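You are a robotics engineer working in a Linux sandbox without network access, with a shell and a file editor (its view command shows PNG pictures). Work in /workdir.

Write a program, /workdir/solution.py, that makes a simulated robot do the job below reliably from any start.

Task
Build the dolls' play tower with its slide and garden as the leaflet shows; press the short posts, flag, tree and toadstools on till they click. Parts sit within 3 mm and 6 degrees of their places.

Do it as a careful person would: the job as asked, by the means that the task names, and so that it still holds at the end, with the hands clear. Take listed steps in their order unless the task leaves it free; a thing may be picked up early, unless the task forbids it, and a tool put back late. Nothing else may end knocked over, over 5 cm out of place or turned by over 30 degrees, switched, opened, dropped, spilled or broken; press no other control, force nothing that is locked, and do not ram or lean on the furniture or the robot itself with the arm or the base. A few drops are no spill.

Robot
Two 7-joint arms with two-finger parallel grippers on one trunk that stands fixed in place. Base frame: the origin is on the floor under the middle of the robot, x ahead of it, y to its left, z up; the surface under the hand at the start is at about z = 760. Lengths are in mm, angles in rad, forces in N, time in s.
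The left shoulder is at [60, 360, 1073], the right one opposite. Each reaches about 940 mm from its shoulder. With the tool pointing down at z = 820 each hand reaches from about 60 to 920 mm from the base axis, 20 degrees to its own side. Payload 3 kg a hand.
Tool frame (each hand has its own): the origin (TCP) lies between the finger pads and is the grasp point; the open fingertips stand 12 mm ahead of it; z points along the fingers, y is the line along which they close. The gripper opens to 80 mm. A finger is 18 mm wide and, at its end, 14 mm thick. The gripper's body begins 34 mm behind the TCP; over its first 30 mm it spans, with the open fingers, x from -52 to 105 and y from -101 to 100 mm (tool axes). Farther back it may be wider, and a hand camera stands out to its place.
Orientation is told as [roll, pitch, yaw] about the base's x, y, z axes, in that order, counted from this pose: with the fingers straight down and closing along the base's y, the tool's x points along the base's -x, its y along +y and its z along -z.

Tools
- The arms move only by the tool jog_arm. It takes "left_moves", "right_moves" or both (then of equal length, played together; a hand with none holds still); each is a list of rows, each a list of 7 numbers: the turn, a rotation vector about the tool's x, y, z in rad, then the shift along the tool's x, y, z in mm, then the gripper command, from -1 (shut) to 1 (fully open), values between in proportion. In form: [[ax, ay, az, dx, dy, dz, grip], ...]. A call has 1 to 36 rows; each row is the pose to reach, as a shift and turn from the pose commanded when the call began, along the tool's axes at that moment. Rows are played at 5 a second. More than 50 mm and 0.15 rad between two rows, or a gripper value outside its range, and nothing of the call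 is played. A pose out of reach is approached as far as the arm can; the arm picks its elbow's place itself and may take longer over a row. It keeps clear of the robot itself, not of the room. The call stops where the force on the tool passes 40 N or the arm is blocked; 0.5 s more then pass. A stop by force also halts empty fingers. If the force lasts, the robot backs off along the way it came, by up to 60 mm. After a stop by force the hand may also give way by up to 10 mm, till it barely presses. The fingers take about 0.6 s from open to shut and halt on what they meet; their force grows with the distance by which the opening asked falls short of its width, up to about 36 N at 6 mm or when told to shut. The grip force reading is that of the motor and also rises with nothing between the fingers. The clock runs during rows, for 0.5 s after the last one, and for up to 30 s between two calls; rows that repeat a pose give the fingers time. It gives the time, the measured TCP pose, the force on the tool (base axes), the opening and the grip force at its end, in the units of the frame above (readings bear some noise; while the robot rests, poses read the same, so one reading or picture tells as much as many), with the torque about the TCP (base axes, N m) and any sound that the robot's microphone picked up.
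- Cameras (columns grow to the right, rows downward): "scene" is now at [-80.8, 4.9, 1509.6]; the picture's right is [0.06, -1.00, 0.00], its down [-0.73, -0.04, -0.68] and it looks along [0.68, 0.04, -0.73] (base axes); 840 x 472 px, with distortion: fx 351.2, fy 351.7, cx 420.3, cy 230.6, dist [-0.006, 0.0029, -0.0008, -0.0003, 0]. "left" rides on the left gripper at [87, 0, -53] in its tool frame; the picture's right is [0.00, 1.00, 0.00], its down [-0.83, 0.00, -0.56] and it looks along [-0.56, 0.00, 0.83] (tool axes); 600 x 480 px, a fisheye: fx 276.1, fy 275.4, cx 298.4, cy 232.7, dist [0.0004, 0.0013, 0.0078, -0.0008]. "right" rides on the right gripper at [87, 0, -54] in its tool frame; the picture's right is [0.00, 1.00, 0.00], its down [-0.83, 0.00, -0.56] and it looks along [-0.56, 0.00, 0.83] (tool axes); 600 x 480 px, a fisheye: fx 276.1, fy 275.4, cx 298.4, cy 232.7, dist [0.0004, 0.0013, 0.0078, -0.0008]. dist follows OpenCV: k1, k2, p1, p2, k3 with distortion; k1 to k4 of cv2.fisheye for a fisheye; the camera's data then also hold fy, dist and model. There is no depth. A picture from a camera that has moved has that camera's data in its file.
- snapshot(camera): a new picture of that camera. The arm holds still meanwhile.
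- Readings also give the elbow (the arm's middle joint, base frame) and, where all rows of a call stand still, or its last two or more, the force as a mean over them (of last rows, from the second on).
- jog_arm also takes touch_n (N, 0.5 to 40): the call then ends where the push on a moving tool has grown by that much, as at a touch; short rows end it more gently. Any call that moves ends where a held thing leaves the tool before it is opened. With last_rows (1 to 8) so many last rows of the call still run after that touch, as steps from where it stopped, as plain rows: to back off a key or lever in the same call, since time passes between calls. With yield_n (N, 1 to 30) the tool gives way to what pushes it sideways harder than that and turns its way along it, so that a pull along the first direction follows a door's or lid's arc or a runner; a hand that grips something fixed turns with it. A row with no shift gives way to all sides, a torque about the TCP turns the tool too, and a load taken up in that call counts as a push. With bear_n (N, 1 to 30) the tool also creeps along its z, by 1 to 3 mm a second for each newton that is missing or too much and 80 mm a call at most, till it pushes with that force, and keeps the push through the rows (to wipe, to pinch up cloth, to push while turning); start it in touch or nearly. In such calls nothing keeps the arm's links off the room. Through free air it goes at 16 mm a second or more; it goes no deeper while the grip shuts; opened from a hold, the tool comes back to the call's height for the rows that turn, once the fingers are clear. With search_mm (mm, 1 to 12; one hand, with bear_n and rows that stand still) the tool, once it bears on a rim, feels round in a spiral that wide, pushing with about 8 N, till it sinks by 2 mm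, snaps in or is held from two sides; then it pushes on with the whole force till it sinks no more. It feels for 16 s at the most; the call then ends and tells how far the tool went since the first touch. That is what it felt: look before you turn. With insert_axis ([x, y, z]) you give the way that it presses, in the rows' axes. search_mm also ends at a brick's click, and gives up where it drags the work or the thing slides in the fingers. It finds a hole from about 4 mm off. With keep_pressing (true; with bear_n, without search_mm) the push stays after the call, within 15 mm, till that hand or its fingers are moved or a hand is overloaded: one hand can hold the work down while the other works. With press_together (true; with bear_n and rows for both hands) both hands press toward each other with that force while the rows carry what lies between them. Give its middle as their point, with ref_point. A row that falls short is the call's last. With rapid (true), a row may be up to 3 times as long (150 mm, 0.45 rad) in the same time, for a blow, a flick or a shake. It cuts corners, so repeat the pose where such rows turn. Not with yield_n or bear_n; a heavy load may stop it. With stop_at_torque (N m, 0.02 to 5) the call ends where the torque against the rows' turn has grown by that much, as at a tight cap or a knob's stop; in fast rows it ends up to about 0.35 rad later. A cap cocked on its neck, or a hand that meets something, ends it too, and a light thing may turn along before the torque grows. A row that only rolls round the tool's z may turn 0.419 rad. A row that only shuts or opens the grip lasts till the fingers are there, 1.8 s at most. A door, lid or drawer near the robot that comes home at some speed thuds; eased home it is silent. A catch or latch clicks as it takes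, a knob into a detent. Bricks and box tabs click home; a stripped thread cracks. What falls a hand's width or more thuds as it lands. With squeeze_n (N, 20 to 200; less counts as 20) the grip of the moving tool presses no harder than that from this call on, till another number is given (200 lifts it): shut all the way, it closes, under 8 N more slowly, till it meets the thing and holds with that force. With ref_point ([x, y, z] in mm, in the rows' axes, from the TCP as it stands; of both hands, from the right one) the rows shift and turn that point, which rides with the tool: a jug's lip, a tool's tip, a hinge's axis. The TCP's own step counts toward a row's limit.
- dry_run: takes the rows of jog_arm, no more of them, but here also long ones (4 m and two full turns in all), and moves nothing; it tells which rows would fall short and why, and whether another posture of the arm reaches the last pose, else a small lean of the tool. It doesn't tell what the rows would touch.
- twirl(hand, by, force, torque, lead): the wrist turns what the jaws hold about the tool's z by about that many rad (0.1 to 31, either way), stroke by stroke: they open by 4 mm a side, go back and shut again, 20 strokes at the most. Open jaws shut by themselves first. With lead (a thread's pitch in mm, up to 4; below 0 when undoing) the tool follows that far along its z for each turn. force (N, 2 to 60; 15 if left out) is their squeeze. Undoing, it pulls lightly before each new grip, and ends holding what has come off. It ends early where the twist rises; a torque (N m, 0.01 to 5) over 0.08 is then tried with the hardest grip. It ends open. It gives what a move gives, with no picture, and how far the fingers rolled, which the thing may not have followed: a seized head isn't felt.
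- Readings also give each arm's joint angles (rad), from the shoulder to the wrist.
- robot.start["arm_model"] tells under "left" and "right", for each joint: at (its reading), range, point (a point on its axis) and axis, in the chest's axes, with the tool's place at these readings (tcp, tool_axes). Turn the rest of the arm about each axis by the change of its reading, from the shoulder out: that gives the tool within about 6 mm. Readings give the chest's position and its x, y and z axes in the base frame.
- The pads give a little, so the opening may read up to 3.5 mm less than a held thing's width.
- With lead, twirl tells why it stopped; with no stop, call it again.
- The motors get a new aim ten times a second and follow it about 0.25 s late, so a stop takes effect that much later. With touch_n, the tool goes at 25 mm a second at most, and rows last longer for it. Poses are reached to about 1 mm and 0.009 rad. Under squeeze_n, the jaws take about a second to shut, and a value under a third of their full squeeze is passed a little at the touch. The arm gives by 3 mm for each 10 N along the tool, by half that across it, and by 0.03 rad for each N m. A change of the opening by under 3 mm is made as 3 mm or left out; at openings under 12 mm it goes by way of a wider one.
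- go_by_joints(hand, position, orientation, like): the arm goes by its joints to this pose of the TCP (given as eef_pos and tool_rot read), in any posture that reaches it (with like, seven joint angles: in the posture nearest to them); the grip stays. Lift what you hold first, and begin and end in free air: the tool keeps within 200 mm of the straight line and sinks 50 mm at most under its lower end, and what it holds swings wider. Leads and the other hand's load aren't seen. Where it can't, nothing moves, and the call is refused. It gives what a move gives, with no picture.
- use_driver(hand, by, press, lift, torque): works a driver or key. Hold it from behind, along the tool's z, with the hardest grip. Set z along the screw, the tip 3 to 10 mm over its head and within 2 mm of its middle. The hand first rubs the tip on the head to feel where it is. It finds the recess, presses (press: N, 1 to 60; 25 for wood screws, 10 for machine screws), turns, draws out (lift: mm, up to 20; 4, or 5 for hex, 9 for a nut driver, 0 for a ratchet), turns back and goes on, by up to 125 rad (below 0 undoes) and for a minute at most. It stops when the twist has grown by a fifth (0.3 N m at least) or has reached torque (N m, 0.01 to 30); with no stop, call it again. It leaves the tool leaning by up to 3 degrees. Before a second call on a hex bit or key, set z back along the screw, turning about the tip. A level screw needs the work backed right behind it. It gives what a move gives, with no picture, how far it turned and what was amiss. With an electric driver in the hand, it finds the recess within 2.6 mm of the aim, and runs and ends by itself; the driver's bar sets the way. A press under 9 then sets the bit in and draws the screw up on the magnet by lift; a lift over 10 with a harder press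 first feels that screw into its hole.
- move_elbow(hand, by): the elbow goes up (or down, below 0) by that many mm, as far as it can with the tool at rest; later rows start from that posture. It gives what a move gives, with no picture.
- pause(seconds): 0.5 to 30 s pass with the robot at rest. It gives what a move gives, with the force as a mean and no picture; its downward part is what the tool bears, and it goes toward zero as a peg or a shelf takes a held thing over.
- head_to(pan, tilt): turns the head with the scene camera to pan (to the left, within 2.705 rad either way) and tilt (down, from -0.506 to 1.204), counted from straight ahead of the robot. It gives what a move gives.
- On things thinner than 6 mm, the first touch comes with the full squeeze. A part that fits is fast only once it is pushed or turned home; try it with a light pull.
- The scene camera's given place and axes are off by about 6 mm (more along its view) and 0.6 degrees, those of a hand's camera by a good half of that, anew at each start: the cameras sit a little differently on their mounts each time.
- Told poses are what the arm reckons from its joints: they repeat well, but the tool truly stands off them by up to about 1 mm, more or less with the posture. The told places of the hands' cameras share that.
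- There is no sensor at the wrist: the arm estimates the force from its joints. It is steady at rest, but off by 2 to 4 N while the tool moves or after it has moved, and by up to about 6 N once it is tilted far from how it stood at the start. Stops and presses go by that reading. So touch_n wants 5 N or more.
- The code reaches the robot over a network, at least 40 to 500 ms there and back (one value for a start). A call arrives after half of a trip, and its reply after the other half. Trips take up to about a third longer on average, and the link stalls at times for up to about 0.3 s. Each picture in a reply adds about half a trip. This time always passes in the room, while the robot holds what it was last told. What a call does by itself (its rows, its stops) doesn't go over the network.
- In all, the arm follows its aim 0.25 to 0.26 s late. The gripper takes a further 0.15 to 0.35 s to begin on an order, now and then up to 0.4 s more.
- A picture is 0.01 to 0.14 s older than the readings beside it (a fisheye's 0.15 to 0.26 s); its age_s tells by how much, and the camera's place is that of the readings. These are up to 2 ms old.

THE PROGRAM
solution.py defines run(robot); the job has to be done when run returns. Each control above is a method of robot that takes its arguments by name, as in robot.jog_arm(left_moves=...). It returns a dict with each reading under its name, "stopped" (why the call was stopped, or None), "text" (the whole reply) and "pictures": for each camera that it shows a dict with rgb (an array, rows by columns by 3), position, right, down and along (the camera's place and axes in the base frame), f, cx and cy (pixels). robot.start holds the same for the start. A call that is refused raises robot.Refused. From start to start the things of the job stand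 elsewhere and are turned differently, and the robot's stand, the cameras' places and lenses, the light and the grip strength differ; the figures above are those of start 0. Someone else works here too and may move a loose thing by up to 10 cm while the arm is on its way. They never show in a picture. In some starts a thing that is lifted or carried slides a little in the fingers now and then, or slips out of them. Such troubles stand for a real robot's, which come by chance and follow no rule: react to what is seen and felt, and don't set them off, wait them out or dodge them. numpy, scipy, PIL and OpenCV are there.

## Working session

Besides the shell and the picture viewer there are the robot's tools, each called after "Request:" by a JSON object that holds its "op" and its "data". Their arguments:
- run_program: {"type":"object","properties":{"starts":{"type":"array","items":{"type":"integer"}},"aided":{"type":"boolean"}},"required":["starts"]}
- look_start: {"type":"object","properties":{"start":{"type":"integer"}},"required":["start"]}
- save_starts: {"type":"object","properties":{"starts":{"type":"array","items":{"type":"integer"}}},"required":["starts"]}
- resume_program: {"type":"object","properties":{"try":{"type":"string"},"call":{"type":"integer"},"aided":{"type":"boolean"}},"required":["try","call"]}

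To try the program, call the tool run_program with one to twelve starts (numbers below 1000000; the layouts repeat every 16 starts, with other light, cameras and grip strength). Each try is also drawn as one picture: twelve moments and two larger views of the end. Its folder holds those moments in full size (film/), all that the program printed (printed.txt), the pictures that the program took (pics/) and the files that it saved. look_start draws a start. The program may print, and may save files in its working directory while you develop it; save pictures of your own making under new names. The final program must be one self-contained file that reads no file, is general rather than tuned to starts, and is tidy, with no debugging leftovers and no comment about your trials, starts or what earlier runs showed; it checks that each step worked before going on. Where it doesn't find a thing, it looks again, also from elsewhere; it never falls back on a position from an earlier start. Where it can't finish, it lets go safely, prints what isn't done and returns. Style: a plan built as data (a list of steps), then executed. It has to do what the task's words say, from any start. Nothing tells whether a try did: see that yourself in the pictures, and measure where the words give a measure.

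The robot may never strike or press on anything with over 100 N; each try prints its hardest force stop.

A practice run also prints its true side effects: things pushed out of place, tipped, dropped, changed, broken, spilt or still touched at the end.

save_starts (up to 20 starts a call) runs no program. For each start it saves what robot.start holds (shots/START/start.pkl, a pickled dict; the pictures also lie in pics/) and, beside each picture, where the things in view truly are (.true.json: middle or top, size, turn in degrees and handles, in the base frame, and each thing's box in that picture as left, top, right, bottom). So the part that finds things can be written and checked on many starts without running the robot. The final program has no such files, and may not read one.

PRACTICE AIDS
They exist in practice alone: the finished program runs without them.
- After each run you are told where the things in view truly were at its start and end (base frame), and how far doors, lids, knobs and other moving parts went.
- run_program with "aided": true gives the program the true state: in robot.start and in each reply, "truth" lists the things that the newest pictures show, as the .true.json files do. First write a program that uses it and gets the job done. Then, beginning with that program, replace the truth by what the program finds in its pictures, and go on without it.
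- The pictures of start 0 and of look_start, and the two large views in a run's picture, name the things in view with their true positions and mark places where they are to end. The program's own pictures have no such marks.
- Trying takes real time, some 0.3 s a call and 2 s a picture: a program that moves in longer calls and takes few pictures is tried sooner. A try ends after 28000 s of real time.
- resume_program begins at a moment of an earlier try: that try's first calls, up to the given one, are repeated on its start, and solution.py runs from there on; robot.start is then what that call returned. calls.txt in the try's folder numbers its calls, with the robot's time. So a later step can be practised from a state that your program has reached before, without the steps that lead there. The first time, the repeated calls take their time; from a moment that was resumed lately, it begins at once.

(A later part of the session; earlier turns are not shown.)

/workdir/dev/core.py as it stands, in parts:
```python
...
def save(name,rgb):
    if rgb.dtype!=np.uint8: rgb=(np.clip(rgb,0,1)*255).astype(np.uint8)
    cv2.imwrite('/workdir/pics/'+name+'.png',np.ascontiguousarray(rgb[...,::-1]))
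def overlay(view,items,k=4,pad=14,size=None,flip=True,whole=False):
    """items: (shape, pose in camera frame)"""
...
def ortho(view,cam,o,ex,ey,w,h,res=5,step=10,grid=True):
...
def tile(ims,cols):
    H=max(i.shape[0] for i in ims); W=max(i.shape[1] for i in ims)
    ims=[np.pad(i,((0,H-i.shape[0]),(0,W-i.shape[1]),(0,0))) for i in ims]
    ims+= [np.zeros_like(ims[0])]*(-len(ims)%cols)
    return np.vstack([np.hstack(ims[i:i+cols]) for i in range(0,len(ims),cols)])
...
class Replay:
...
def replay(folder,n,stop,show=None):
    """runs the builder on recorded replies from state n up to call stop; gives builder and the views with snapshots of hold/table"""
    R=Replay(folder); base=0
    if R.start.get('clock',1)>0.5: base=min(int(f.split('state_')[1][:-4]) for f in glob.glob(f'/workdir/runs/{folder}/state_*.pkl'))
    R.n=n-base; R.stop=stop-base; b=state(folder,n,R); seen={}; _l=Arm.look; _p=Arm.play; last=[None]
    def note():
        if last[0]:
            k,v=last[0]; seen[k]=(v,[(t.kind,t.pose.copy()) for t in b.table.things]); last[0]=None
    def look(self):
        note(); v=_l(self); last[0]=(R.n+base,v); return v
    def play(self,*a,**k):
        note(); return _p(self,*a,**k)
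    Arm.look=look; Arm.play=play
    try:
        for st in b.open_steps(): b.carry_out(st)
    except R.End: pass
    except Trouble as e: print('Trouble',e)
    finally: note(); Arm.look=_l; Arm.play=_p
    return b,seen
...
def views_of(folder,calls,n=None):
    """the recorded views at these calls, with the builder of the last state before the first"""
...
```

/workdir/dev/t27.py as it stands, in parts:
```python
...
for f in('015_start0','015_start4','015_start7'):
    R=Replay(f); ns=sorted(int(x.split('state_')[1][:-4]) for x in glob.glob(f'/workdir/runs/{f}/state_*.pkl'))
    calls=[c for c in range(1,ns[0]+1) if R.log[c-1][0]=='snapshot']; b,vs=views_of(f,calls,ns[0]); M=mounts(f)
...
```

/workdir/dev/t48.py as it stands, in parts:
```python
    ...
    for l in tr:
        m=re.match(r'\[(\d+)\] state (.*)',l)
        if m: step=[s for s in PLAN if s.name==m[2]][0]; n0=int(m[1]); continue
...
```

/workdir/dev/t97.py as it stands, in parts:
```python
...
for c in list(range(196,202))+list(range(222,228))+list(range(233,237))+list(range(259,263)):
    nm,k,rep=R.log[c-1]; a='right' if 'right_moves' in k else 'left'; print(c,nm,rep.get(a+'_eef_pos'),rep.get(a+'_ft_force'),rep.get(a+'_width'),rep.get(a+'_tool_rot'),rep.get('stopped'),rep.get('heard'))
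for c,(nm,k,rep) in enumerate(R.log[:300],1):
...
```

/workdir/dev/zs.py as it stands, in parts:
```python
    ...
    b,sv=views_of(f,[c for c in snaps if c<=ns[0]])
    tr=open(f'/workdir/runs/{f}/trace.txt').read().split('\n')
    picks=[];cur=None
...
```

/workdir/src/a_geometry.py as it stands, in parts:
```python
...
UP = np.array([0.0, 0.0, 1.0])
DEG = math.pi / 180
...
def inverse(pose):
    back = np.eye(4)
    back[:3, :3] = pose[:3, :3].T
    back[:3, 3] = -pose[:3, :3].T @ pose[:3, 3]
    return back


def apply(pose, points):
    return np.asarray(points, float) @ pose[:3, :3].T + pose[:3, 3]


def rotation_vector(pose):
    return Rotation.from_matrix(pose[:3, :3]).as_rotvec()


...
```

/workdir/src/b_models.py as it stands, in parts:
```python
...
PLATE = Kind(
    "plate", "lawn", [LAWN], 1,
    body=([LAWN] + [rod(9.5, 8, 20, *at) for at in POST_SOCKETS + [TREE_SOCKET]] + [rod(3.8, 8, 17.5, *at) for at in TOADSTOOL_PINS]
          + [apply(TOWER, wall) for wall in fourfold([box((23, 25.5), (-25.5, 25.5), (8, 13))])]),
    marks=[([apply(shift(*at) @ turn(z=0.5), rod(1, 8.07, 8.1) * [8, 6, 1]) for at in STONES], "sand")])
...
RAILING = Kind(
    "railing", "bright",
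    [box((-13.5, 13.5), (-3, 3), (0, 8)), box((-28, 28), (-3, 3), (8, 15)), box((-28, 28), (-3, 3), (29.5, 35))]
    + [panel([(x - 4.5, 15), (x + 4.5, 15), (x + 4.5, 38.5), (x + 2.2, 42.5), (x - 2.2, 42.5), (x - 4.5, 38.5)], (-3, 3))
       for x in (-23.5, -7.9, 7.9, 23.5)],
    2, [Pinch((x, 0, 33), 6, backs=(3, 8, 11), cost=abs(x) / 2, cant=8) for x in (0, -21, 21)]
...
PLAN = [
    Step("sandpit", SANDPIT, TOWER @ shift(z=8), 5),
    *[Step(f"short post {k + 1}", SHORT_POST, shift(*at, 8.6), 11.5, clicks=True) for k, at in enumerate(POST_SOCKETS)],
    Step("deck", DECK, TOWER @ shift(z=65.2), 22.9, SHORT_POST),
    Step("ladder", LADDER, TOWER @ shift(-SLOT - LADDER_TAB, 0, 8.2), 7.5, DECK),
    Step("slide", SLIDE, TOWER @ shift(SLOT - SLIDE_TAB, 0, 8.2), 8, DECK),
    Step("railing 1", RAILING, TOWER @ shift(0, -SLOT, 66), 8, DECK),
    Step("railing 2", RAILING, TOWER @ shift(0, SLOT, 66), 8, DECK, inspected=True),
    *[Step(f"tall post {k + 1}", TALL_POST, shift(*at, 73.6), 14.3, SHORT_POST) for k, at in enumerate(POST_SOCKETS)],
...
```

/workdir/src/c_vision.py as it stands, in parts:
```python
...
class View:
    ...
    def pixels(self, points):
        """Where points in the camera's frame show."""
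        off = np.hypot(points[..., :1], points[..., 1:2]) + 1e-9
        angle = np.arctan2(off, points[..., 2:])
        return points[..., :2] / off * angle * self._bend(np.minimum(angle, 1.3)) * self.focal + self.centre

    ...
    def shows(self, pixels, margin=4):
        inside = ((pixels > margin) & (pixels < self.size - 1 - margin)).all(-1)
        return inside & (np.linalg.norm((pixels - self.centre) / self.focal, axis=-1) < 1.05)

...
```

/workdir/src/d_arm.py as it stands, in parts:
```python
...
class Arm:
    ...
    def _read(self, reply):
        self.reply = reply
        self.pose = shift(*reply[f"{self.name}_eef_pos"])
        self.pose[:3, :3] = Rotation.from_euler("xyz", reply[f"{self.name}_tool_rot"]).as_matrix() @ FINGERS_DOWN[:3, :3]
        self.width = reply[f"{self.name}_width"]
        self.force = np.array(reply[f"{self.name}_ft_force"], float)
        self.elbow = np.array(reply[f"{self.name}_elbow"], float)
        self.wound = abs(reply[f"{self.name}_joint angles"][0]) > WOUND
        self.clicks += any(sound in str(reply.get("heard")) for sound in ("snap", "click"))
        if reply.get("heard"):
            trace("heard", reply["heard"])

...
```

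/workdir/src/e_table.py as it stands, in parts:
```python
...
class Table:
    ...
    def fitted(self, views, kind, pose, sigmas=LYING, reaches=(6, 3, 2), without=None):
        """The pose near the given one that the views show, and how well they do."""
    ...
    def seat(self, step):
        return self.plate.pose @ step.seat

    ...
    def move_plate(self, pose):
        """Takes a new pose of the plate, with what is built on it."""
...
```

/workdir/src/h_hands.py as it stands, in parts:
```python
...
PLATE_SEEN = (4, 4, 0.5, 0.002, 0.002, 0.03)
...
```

```bash
cd /workdir/dev; awk '/state tall post 2/,/state trunk/' ../runs/033_start111/trace.txt | grep -v "plate \[\|elbow" | cut -c1-170; cat > t102.py <<'E'
from core import *
f='033_start111'
st=[s for s in PLAN if s.name=='railing 2'][0]
R=Replay(f)
calls=[c for c in range(333,480) if R.log[c-1][0]=='snapshot']
b,vs=views_of(f,calls,360); T=b.table; ims=[]
for c,v in zip(calls,vs):
    p=T.seat(st); loc=apply(inverse(v.pose),p[:3,3])
    if np.linalg.norm(loc)>260 or not v.shows(v.pixels(loc[None])).all(): continue
    im=overlay(v,[(RAILING.looks[0][0],inverse(v.pose)@p)],size=(260,260),pad=35); cv2.putText(im,str(c),(4,16),0,.6,(255,0,0),2); ims.append(im)
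save('v',tile(ims[:30],6))
E
python t102.py
```

```text
[360] state tall post 2
[360] == tall post tall post 2 left 0 0 (0, 0, 62) 0.0
[365] part [-0.04  0.04 -0.    0.   -0.   -0.01] 0.95 1.0 419
[370] hold [ 0.3 -0.   0.4] [ 0.   0.1 -0. ] 0.97 1.00 248 
[370] host [ 0.06 -0.05 -0.01] [-0.    0.01 -0.11] 0.85 91
[370] off [ 1.89  0.27 62.66] 0.2
[372] hold [0.2 0.1 0.3] [ 0.   0.1 -0. ] 0.86 1.00 231 
[372] host [ 0.09 -0.43  0.03] [-0.02 -0.04  0.18] 0.86 182
[372] off [ 0.21 -0.64 29.14] 0.2
[374] hold [0.2 0.1 0.6] [-0.1  0.3 -0. ] 0.86 1.00 227 
[374] host [ 0.39 -0.31 -0.05] [ 0.01 -0.01  0.12] 0.88 178
[374] off [ 0.02  0.73 18.34] 0.3
[377] lined [ 0.24 -0.43 18.66] 0.4
[378] sunk [ 0.61  0.17 11.26] [-0.4  0.2 -1. ]
[381] sunk [-1.49  0.17  0.06] [-0.3  1.4  0.3]
[385] released 0.90 1.00 216 0.25 0.46 90
[387] state tall post 3
[387] == tall post tall post 3 left 0 0 (0, 0, 62) 0.1
[391] part [-0.13  0.14  0.06 -0.    0.   -0.  ] 0.92 1.0 407
[396] hold [0.5 0.1 0.6] [-0.2  0.  -0. ] 0.75 1.00 160 
[396] host [-0.02  0.25 -0.03] [0.02 0.01 0.01] 0.93 130
[396] off [-1.12 -0.04 64.25] 0.3
[398] hold [0.2 0.1 0.4] [ 0.   0.2 -0. ] 0.82 1.00 182 
[398] host [0.04 0.32 0.09] [0.02 0.04 0.08] 0.93 257
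[398] off [-0.27  0.28 27.83] 0.1
[400] hold [0.2 0.1 0.5] [ 0.1  0.2 -0. ] 0.74 1.00 166 
[400] host [0.06 0.26 0.18] [0.02 0.04 0.09] 0.9 241
[400] off [-0.2   0.25 18.39] 0.1
[400] lined [-0.2   0.25 18.39] 0.1
[401] sunk [ 0.21  0.51 -0.39] [-0.9 -0.5  0.2]
[405] released 0.80 1.00 148 0.23 0.45 77
[407] state tall post 4
[407] == tall post tall post 4 left 8 8 (0, 0, 62) 0.2
[411] part [-0.16 -0.02  0.03  0.    0.   -0.01] 0.84 1.0 416
[416] hold [-0.1  0.   0.4] [-0.1  0.2 -0. ] 0.90 0.92 244 
[416] host [-0.11 -0.22 -0.02] [ 0. -0. -0.] 0.95 35
[416] off [ 2.31 -0.2  62.2 ] 0.6
[418] hold [ 0.1 -0.  -0.2] [-0.   0.1 -0. ] 0.83 0.95 227 
[418] host [-0.06 -0.16 -0.01] [ 0.  0. -0.] 0.6 45
[418] off [ 0.25  0.06 27.73] 0.1
[420] hold [ 0.  -0.  -0.1] [-0.2  0.   0. ] 0.73 0.94 212 
[420] host [-0.27  0.06  0.01] [ 0.    0.   -0.09] 0.27 21
[420] off [-0.08  0.49 18.91] 0.3
[422] lined [-0.1   0.05 17.88] 0.3
[423] sunk [ 0.37 -0.22 -0.62] [-1.6 -0.3  0.4]
[427] released 0.83 1.00 219 0.15 0.42 55
[429] state roof
[429] == roof roof left 8 8 (0, 0, 45) 0.5
[433] part [-0.11  0.03  0.03  0.   -0.    0.  ] 0.96 1.0 1150
[438] hold [-0.1  0.1 -0.3] [0.1 0.  0.4] 0.94 0.98 618 
[438] host [0.44 0.55 0.14] [-0.05  0.02 -0.16] 0.8 198
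[438] off [-0.79  0.75 57.14] 0.3
[440] hold [-0.1  0.1 -0.3] [0.1 0.3 0.4] 0.93 1.00 635 
[440] host [0.24 0.35 0.03] [-0.03  0.04  0.08] 0.73 267
[440] off [ 0.48 -0.08 22.65] 0.1
[442] hold [-0.2  0.2 -0.3] [0.  0.1 0.4] 0.93 0.98 638 
[442] host [ 0.12  0.36 -0.01] [-0.05  0.04  0.08] 0.82 306
[442] off [-0.17 -0.24 11.49] 0.2
[442] lined [-0.17 -0.24 11.49] 0.2
[443] sunk [ 0.34 -0.46  0.1 ] [-2.   0.   1.3]
[447] released 0.96 1.00 630 0.22 0.23 164
[449] state trunk
```

View /workdir/pics/v.png

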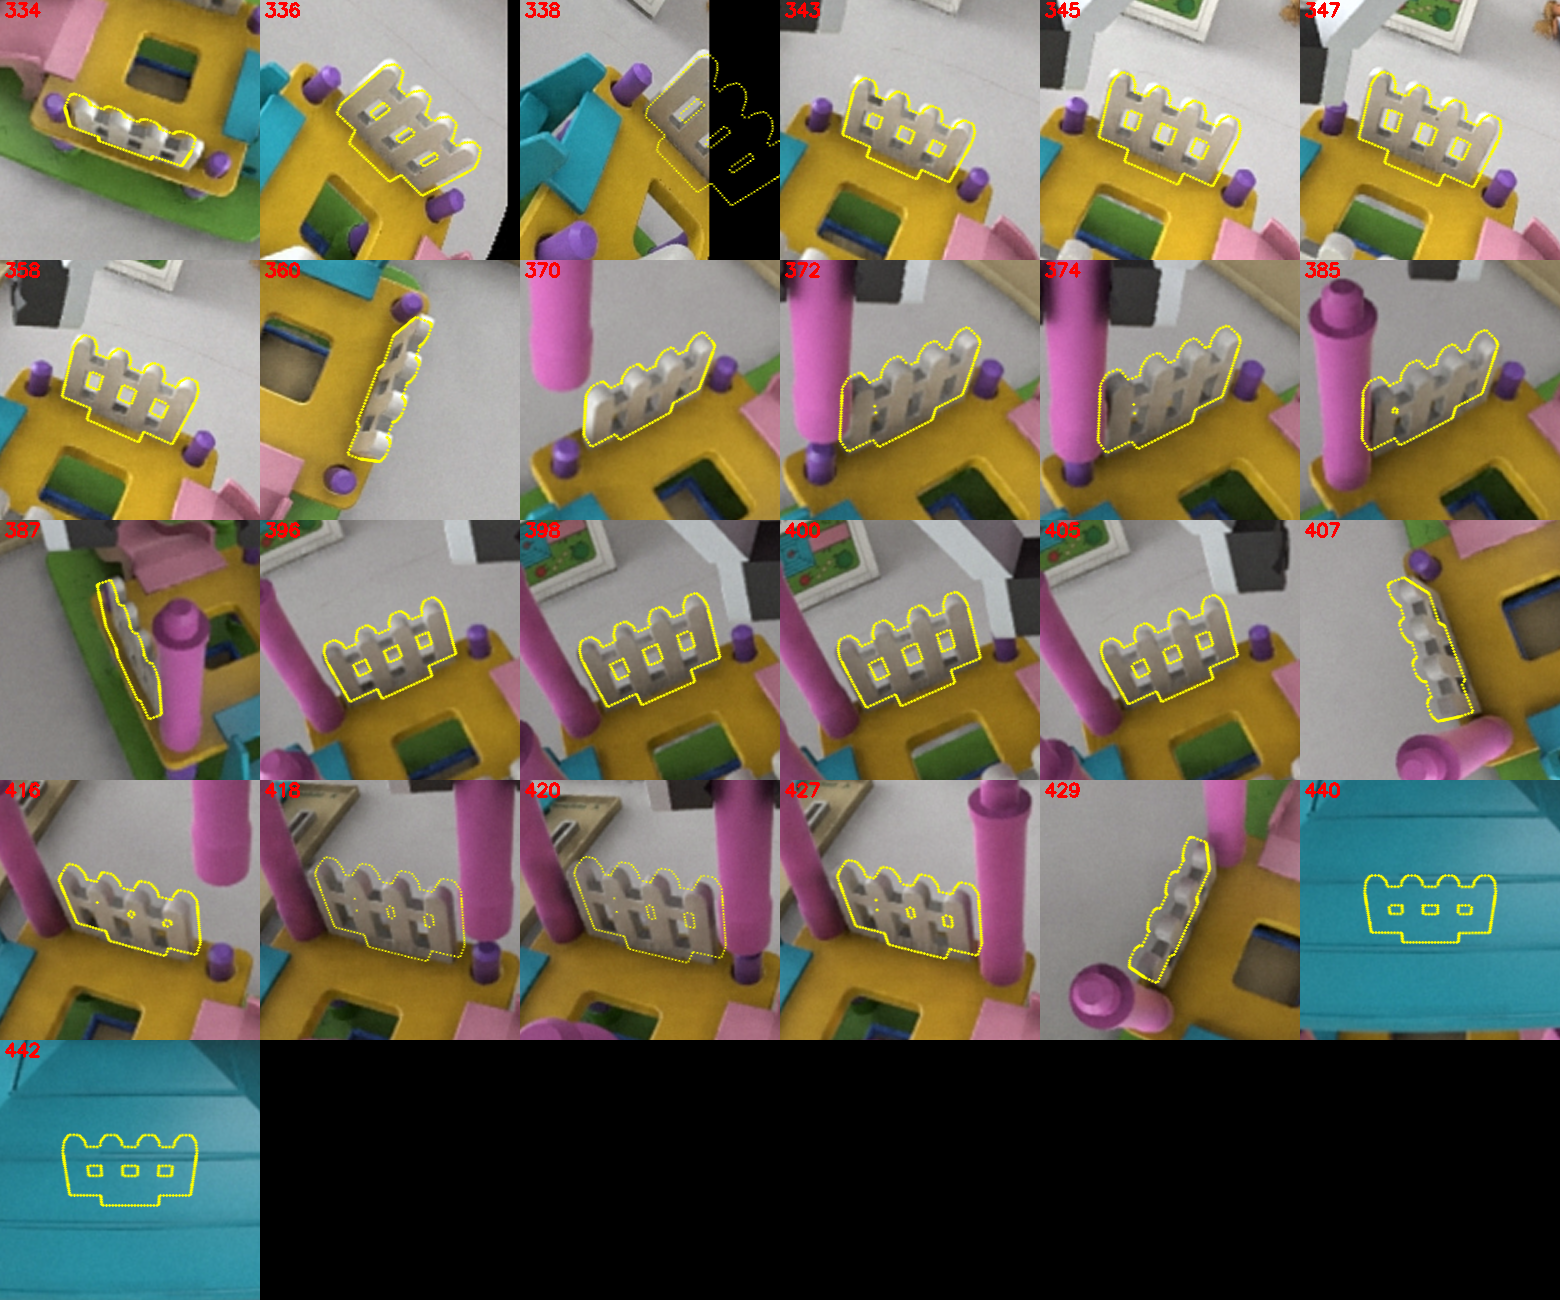

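```bash
cd /workdir/dev; awk '/state trunk/,/state crown/' ../runs/033_start111/trace.txt | grep -v "\] plate \[" | cut -c1-170; cat > t102.py <<'E'
from core import *
f='033_start111'
st=[s for s in PLAN if s.name=='railing 2'][0]
R=Replay(f)
calls=[c for c in range(443,593) if R.log[c-1][0]=='snapshot']
b,vs=views_of(f,calls,449); T=b.table; ims=[]
for c,v in zip(calls,vs):
    p=T.seat(st); loc=apply(inverse(v.pose),p[:3,3])
    if np.linalg.norm(loc)>420 or not v.shows(v.pixels(loc[None])).all(): continue
    im=overlay(v,[(RAILING.looks[0][0],inverse(v.pose)@p)],size=(230,230),pad=30); cv2.putText(im,str(c),(4,16),0,.6,(255,0,0),2); ims.append(im)
save('v',tile(ims[:42],7))
E
python t102.py
```

```text
[449] state trunk
[449] == trunk trunk right 0 0 (0, 0, 42) 0.3
[454] part [-0.04 -0.23 -0.04 -0.    0.    0.  ] 0.95 1.0 355
[459] hold [0.6 0.1 0.5] [ 0.1 -0.2 -0. ] 0.83 0.92 244 
[459] off [-1.97 -0.5  60.65] 0.2
[461] hold [0.5 0.1 0.6] [ 0.2 -0.1 -0. ] 0.87 0.94 270 
[461] off [-0.12 -0.7  26.41] 0.3
[463] hold [0.5 0.  0.6] [ 0.1 -0.2  0. ] 0.92 0.93 282 
[463] off [ 0.11  0.05 15.3 ] 0.5
[466] lined [ 0.43  0.13 14.96] 0.3
[467] sunk [ 0.33  0.03 11.36] [-0.5  0.4  0.3]
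[469] sunk [ 0.16 -0.14 10.86] [-0.3  0.4  0.3]
[472] lined [ 0.66 -0.24 15.65] 0.3
[473] sunk [-0.66 -0.96 10.35] [0.3 0.4 0.5]
[476] sunk [-1.96 -1.26  2.45] [0.  0.3 0.5]
[477] heard snap
[477] pressed 18 -1.1 [ 0.5  1.1 -0.4]
[480] released 0.79 1.00 179 0.18 0.28 55
[482] placed trunk [-0.04 -0.18  0.39] [ 0.02 -0.13 -0.12] 0.87 1.0 309 plate [618.67 -66.44 760.  ]
[482] state flag
[482] == flag flag right 16 16 (0, 0, 9) 4.4
[486] part [ 0.05  0.09 -0.01  0.    0.   -0.  ] 0.86 0.96 236
[491] elbow right 31 [ 310. -286. 1270.] [ 286. -255. 1284.] 0.1 [ 0.07  0.72  0.73  1.23 -0.53  1.64 -0.23] [ 0.33  0.62  0.33  1.24 -0.29  1.57 -0.35]
[492] hold [ 0.4 -0.1  0.2] [ 0.2 -0.   0.2] 0.87 0.95 149 
[492] host [ 0.46 -0.48  0.02] [ 0.01 -0.04  0.09] 0.94 476
[492] off [ 2.94  0.15 58.58] 0.5
[494] hold [ 0.4 -0.1  0.2] [ 0.2 -0.1  0.3] 0.85 0.95 149 
[494] host [ 0.4  -0.59 -0.07] [ 0.11 -0.12  0.14] 0.97 1011
[494] off [ 0.15  0.48 22.37] 0.4
[496] hold [ 0.3 -0.1  0.2] [ 0.2 -0.   0.2] 0.85 0.95 149 
[496] host [ 0.4  -0.7  -0.11] [ 0.2  -0.24  0.1 ] 0.99 1060
[496] off [ 0.02 -0.17 12.41] 0.3
[496] lined [ 0.02 -0.17 12.41] 0.3
[497] heard snap
[497] sunk [-0.01  1.69  0.45] [-0.4 -0.8 -0.1]
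[498] centred [ 0.73 -1.31 -0.  ] [ 1.11  1.03 -0.13]
[501] released 0.94 1.00 165 0.00 0.00 0
[503] placed flag [ 0.07  0.34 -0.91] [ 0.58  0.07 -0.5 ] 0.82 0.93 209 plate [618.42 -67.63 760.  ]
[503] state toadstool 1
[503] == toadstool toadstool 1 right 24 24 (0, 0, 18) 2.7
[507] part [-0.69 -0.09 -0.23  0.    0.   -0.01] 0.92 0.97 268
[512] elbow right 31 [ 111. -118. 1286.] [ 192. -195. 1322.] 0.5 [-1.52 -0.68  2.27  2.13  0.29  0.39  0.95] [-2.12 -0.46  2.83  2.11 -0.56  0.44  1.54]
[513] hold [ 0.1 -0.   0.7] [-0.1 -0.1 -0. ] 0.81 1.00 118 
[513] off [-22.56   6.13  72.33] 0.4
[515] hold [0.1 0.1 0.7] [-0.1 -0.1 -0. ] 0.88 1.00 128 
[515] off [-0.6   0.82 23.67] 0.3
[517] hold [0.1 0.  0.7] [-0.  -0.1 -0. ] 0.87 1.00 127 
[517] off [ 0.49 -1.38 14.09] 0.3
[520] lined [-0.24  0.15 12.94] 0.2
[521] sunk [0.36 0.55 1.14] [ 0.8  0.2 -0.9]
[522] heard snap
[522] pressed 18 -0.9 [ 1.2  0.2 -0.8]
[525] released 0.90 0.97 150 0.07 0.05 14
[527] placed toadstool 1 [ 0.11  1.27 -0.41] [-0.08 -0.29 -0.02] 0.85 0.95 217 plate [618.06 -67.68 760.  ]
[527] state toadstool 2
[527] == toadstool toadstool 2 right 24 24 (0, 0, 18) 1.9
[531] part [-0.43  0.62 -0.23  0.    0.    0.  ] 0.77 0.78 224
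[536] elbow right 45 [  80.  -89. 1255.] [ 194. -212. 1332.] 0.5 [-1.38 -0.83  2.12  2.23  1.15  0.36 -0.04] [-2.13 -0.42  2.7   2.3  -0.55  0.14  1.2 ]
[537] hold [0.1 0.  0.4] [-0.1 -0.1 -0. ] 0.86 0.98 123 
[537] off [-15.34   0.73  58.92] 0.2
[539] hold [ 0.1 -0.1  0.4] [ 0.  -0.1 -0. ] 0.88 0.98 128 
[539] off [ 0.14 -0.27 23.9 ] 0.2
[541] hold [0.1 0.  0.4] [ 0.  -0.1 -0. ] 0.86 0.98 125 
[541] off [-0.24 -0.67 12.83] 0.2
[544] lined [-0.4  -0.64 13.85] 0.2
[545] sunk [-0.4   0.16  7.55] [1.4 1.4 0.6]
[548] sunk [-1.3  -1.14  1.45] [1.3 1.1 0.2]
[549] heard snap
[549] pressed 18 -1.0 [ 0.   0.3 -1.5]
[552] released 0.92 0.91 151 0.03 0.03 7
[554] placed toadstool 2 [ 0.04  1.49 -0.  ] [-0.09 -0.39  0.05] 0.87 0.92 221 plate [618.53 -69.34 760.  ]
[554] state crown
```

View /workdir/pics/v.png

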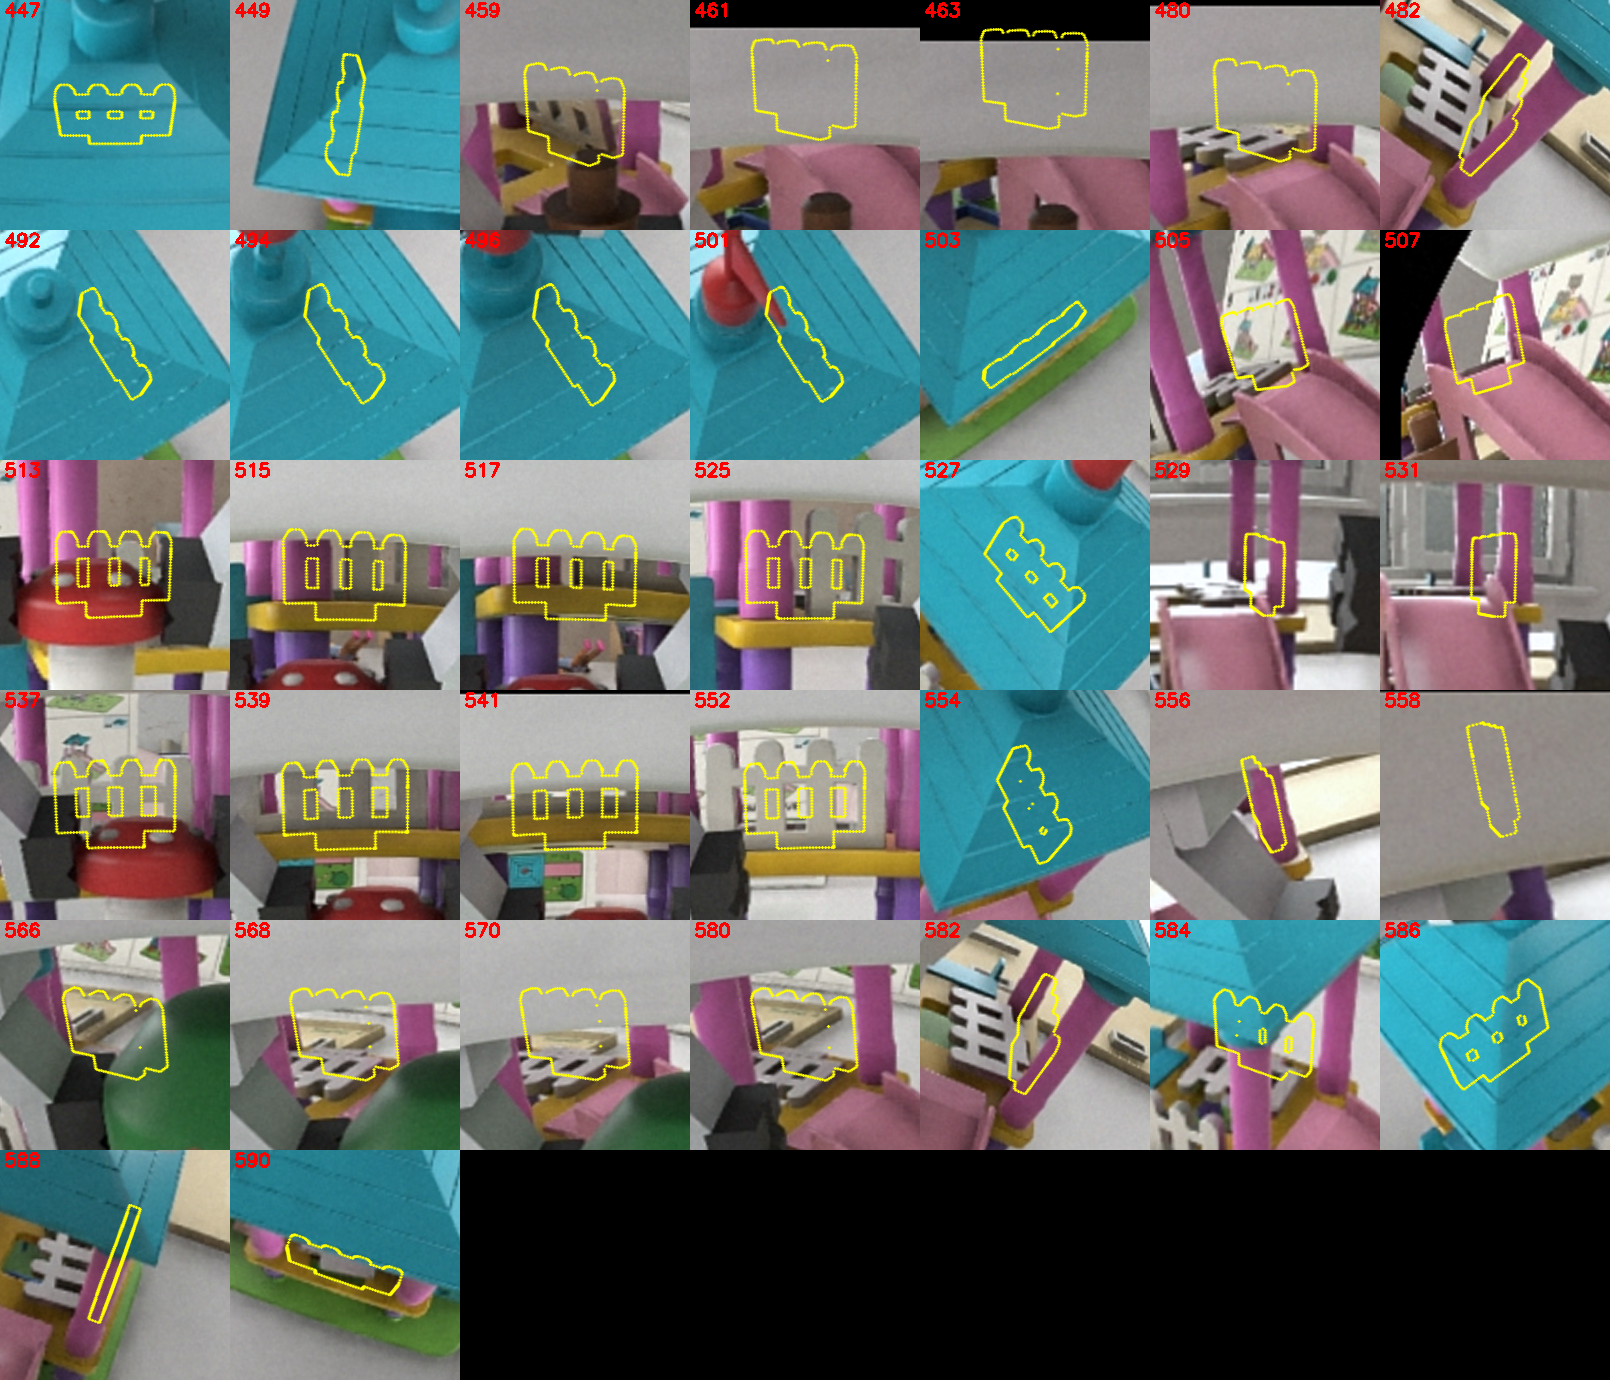

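```bash
cd /workdir/dev; cat > t103.py <<'E'
from core import *
trace=lambda *a:None
f='033_start111'
st=[s for s in PLAN if s.name=='railing 2'][0]
ims=[]
for calls,n in (([322,324],324),([328,330,332,334],334),([343,345,347],360),([358,360],360),([370,372,374],387),([385,387],387),([396,398,400],407),([405,407],407),([416,418,420],429),([427,429],429),([431,433],429),([438],449),([459],449)):
    ns=sorted(int(x.split('state_')[1][:-4]) for x in glob.glob(f'/workdir/runs/{f}/state_*.pkl'))
    b,vs=views_of(f,calls,min(k for k in ns if k>=n)); T=b.table
    part=[p for p in T.parts if p.step is st][0]
    pose,r=T.fitted(vs,PLATE,T.plate.pose,PLATE_SEEN,(10,5,3,2)); T.move_plate(pose)
    seat=pose@st.seat
    p,r=T.fitted(vs,RAILING,seat,(3,3,4,.15,.15,.1),(14,8,4,2),part)
    d=inverse(seat)@p
    print(calls,d[:3,3].round(1),(rotation_vector(d)/DEG).round(1),round(r.share,2),round(r.filled,2),round(r.matched))
    if calls[0]>420:
      for c,v in zip(calls,vs):
        im=overlay(v,[(RAILING.looks[0][0],inverse(v.pose)@seat)],size=(460,460),pad=45); cv2.putText(im,str(c),(4,16),0,.6,(255,0,0),2); ims.append(im)
save('v',tile(ims,3))
R=Replay(f)
for c in range(421,481):
    nm,k,rep=R.log[c-1]
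    if nm=='snapshot': continue
    a='right' if 'right_moves' in k or k.get('hand')=='right' else 'left'; print(c,nm,a,rep.get(a+'_eef_pos'),rep.get(a+'_ft_force'),rep.get(a+'_tool_rot'),(rep.get('stopped') or '')[:90],rep.get('heard'))
E
python t103.py
```

```text
[322, 324] [-1.  -0.6  0.6] [ 0.2 -0.2 -0.9] 0.86 0.95 411
[328, 330, 332, 334] [-2.1 -0.2  0.5] [-0.  -0.1 -0.7] 0.68 0.89 395
[343, 345, 347] [-1.2 -5.4 -2.3] [-3.8 -0.  -0.2] 0.54 0.93 296
[358, 360] [-0.1  1.5 -6.6] [ 9.3 -2.3 -2.9] 0.41 0.85 85
[370, 372, 374] [-2.1 -1.  -3.7] [4.3 4.2 2.9] 0.54 0.87 174
[385, 387] [-0.8 -0.9 -2.3] [2.  3.9 1.4] 0.61 0.91 96
[396, 398, 400] [-0.4 -1.4 -3.7] [ 8.  -3.3 -2.9] 0.51 0.84 245
[405, 407] [ 0.1  0.9 -6.1] [ 9.2 -4.  -1.8] 0.49 0.77 118
[416, 418, 420] [-1.4 -3.3 -3.2] [-1.  -1.2 -6.9] 0.54 0.8 259
[427, 429] [-1.1  1.5 -5.4] [ 9.5  6.2 -0.2] 0.44 0.67 171
[431, 433] [0. 0. 0.] [0. 0. 0.] 0.0 0.0 0
[438] [0. 0. 0.] [0. 0. 0.] 0.0 0.0 0
[459] [0. 0. 0.] [0. 0. 0.] 0.0 0.0 0
421 jog_arm left [678.4, -71.0, 917.2] [-1.6, 0.2, -0.2] [-0.002, -0.141, 0.225]  None
422 jog_arm left [678.4, -70.9, 917.2] [-0.8, 0.2, 0.0] [0.007, -0.143, 0.223]  None
423 jog_arm left [678.9, -71.3, 898.7] [-1.6, -0.3, 0.4] [0.009, -0.143, 0.223] stopped in row 24 (left hand): the force on the tool changed by as much as was asked; the  None
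424 jog_arm left [678.5, -71.0, 898.5] [-0.8, 0.1, 0.8] [0.002, -0.148, 0.223] stopped in row 7 (left hand): the force on the tool changed by as much as was asked; the c None
425 jog_arm left [678.6, -71.0, 898.6] [-1.7, 0.6, 0.0] [0.004, -0.14, 0.223]  None
426 jog_arm left [672.5, -72.3, 943.2] [-1.4, 0.0, -1.0] [0.004, -0.14, 0.223]  None
428 jog_arm left [679.2, -70.4, 965.1] [-1.2, 1.1, -1.0] [0.002, 0.084, -1.23]  None
430 jog_arm left [809.8, 217.9, 922.0] [-1.3, 1.0, 0.3] [0.003, -0.136, 0.0]  None
432 jog_arm left [818.4, 216.2, 862.0] [-2.3, -0.2, -0.6] [0.003, -0.136, 0.0]  None
434 jog_arm left [826.1, 215.5, 817.2] [-2.4, 0.3, 0.0] [-0.002, -0.142, -0.005]  None
435 jog_arm left [826.1, 215.5, 817.3] [-2.4, 0.1, 0.0] [-0.002, -0.142, -0.005]  None
436 jog_arm left [825.3, 215.7, 830.8] [-1.4, -0.4, -0.9] [-0.002, -0.142, -0.005]  None
437 jog_arm left [640.7, -28.9, 1024.6] [-1.6, 1.6, -0.8] [0.0, -0.134, -0.044]  None
439 jog_arm left [641.9, -29.4, 989.8] [-2.4, 0.5, -1.2] [0.0, -0.143, -0.043]  None
441 jog_arm left [641.1, -29.4, 978.5] [-0.8, 0.9, -1.5] [0.0, -0.143, -0.043]  None
443 jog_arm left [641.6, -29.6, 967.3] [-2.0, 0.0, 1.3] [0.0, -0.143, -0.043] stopped in row 15 (left hand): the force on the tool changed by as much as was asked; the  None
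444 jog_arm left [641.2, -29.8, 967.3] [-0.9, -0.3, 0.5] [0.0, -0.143, -0.043] stopped in row 8 (left hand): the force on the tool changed by as much as was asked; the c None
445 jog_arm left [641.2, -29.7, 967.2] [-0.9, -0.4, -0.4] [0.0, -0.143, -0.043]  None
446 jog_arm left [634.2, -29.9, 1011.3] [-1.8, 0.1, -0.6] [0.0, -0.143, -0.043]  None
448 jog_arm left [641.6, -28.6, 1031.6] [-1.8, 0.2, -0.9] [0.002, 0.084, -1.512]  None
450 jog_arm left [382.0, 520.6, 1103.0] [-0.9, 0.3, 0.4] [0.004, 0.002, 0.459]  None
451 jog_arm right [679.5, -356.7, 915.7] [-0.2, 0.3, 0.2] [0.004, 0.0, -1.567]  None
453 jog_arm right [679.9, -356.5, 855.1] [-0.2, 0.7, -0.2] [0.004, 0.0, -1.567]  None
455 jog_arm right [679.0, -356.5, 809.9] [0.6, 0.6, 0.4] [-0.005, 0.008, -1.567]  None
456 jog_arm right [679.0, -356.5, 810.0] [0.7, 0.6, 0.6] [-0.005, 0.008, -1.567]  None
457 jog_arm right [679.0, -356.5, 823.9] [0.3, 1.1, -1.7] [-0.005, 0.008, -1.567]  None
458 jog_arm right [561.8, -155.4, 873.3] [-0.2, 0.7, 0.6] [0.0, 0.002, 0.747]  None
460 jog_arm right [564.1, -155.7, 839.0] [0.0, 0.5, -0.2] [0.0, 0.002, 0.747]  None
462 jog_arm right [563.8, -154.1, 827.9] [0.8, 0.6, 0.0] [-0.012, 0.002, 0.747]  None
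464 jog_arm right [564.1, -154.4, 828.0] [0.3, -0.1, 0.3] [0.0, 0.002, 0.747]  None
465 jog_arm right [564.1, -155.2, 828.8] [-0.2, 0.9, 0.7] [0.002, 0.002, 0.747]  None
466 jog_arm right [564.6, -155.0, 827.6] [-0.8, 0.8, -0.2] [-0.007, 0.002, 0.747]  None
467 jog_arm right [564.5, -155.1, 824.0] [-0.5, 0.4, 0.3] [-0.007, 0.002, 0.747] stopped in row 6 (right hand): the force on the tool changed by as much as was asked; the  None
468 jog_arm right [564.3, -155.4, 823.4] [-0.3, 0.4, 0.4] [-0.005, 0.002, 0.747] stopped in row 7 (right hand): the force on the tool changed by as much as was asked; the  None
469 jog_arm right [564.3, -155.3, 823.5] [-0.3, 0.4, 0.3] [-0.007, 0.001, 0.747] stopped in row 4 (right hand): the force on the tool changed by as much as was asked; the  None
470 jog_arm right [563.4, -157.2, 828.2] [-0.3, 1.9, -0.6] [-0.002, 0.005, 0.747]  None
471 jog_arm right [562.7, -156.3, 828.2] [-0.2, 0.4, -0.7] [-0.002, 0.005, 0.747]  None
472 jog_arm right [563.5, -156.9, 828.3] [0.2, 0.6, -0.1] [-0.002, -0.003, 0.747]  None
473 jog_arm right [563.5, -156.4, 823.0] [0.3, 0.4, 0.5] [-0.002, -0.003, 0.747] stopped in row 8 (right hand): the force on the tool changed by as much as was asked; the  None
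474 jog_arm right [562.1, -156.7, 815.1] [2.4, 0.9, 2.4] [-0.004, -0.005, 0.747]  None
475 jog_arm right [562.1, -156.7, 815.2] [0.7, 0.7, 0.5] [-0.002, -0.003, 0.747]  None
476 jog_arm right [562.2, -156.7, 815.1] [0.0, 0.3, 0.5] [-0.002, -0.003, 0.747] stopped in row 3 (right hand): the force on the tool changed by as much as was asked; the  None
477 jog_arm right [562.0, -156.3, 814.0] [0.5, 1.1, -0.4] [-0.003, 0.0, 0.747] stopped in row 11 (right hand): the force on the tool changed by as much as was asked; the snap
478 jog_arm right [562.2, -157.4, 814.2] [0.5, 0.7, -0.6] [-0.002, 0.0, 0.747]  None
479 jog_arm right [561.9, -157.4, 859.1] [-0.3, 0.7, -1.7] [-0.003, 0.0, 0.747]  None
```

View /workdir/pics/v.png

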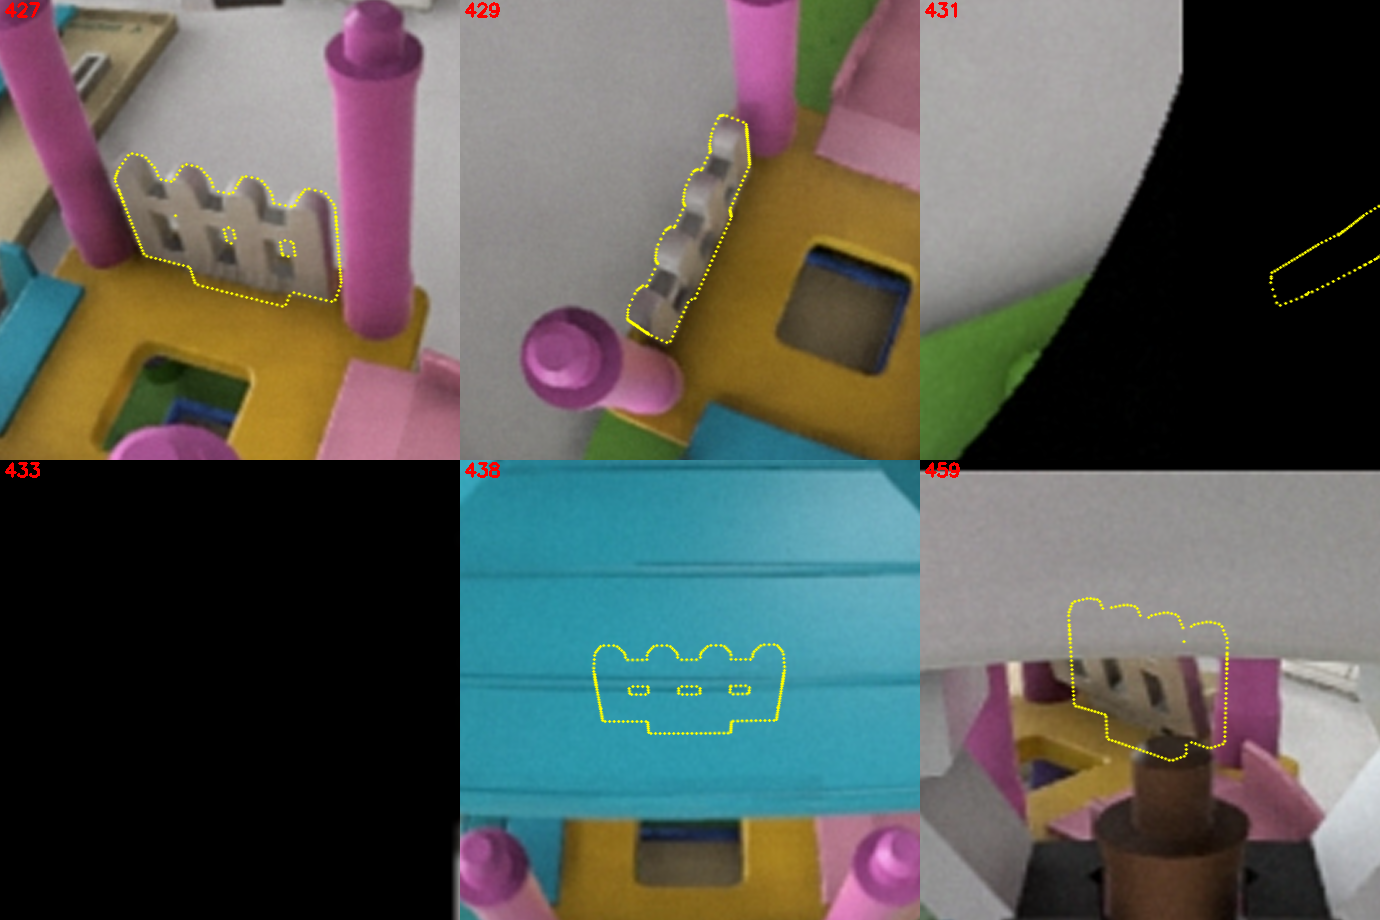

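```bash
cd /workdir/dev; cat > t104.py <<'E'
from core import *
trace=lambda *a:None
ims=[]
st=[s for s in PLAN if s.name=='railing 2'][0]
for f in ('033_start111','033_start100','033_start70'):
    R=Replay(f); tr=open(f'/workdir/runs/{f}/trace.txt').read()
    import re
    marks={m[1]:int(m[0]) for m in re.findall(r'\[(\d+)\] state (.*)',tr)}
    for a,bn in (('railing 2','tall post 1'),('tall post 1','tall post 2'),('tall post 3','tall post 4'),('tall post 4','roof'),('trunk','flag')):
        rel=[int(x) for x in re.findall(r'\[(\d+)\] (?:released|off)',tr) if marks[a]<int(x)<=marks[bn]]
        c=rel[-1] if a!='trunk' else rel[0]
        b,vs=views_of(f,[c],marks[bn]); v=vs[0]; T=b.table
        seat=T.seat(st)
        im=(ortho(v,v.pose,apply(seat,[0,0,15]),seat[:3,0],UP,80,70,res=4,grid=False))
        for z in (0,8,42.5):
            y=int((35-(z-15))*4); im[y,::6]=(255,0,0)
        cv2.putText(im,f[-3:]+' '+str(c),(4,16),0,.6,(255,0,0),2); ims.append(im)
save('v',tile(ims,5))
E
python t104.py
```

```text
(no output)
```

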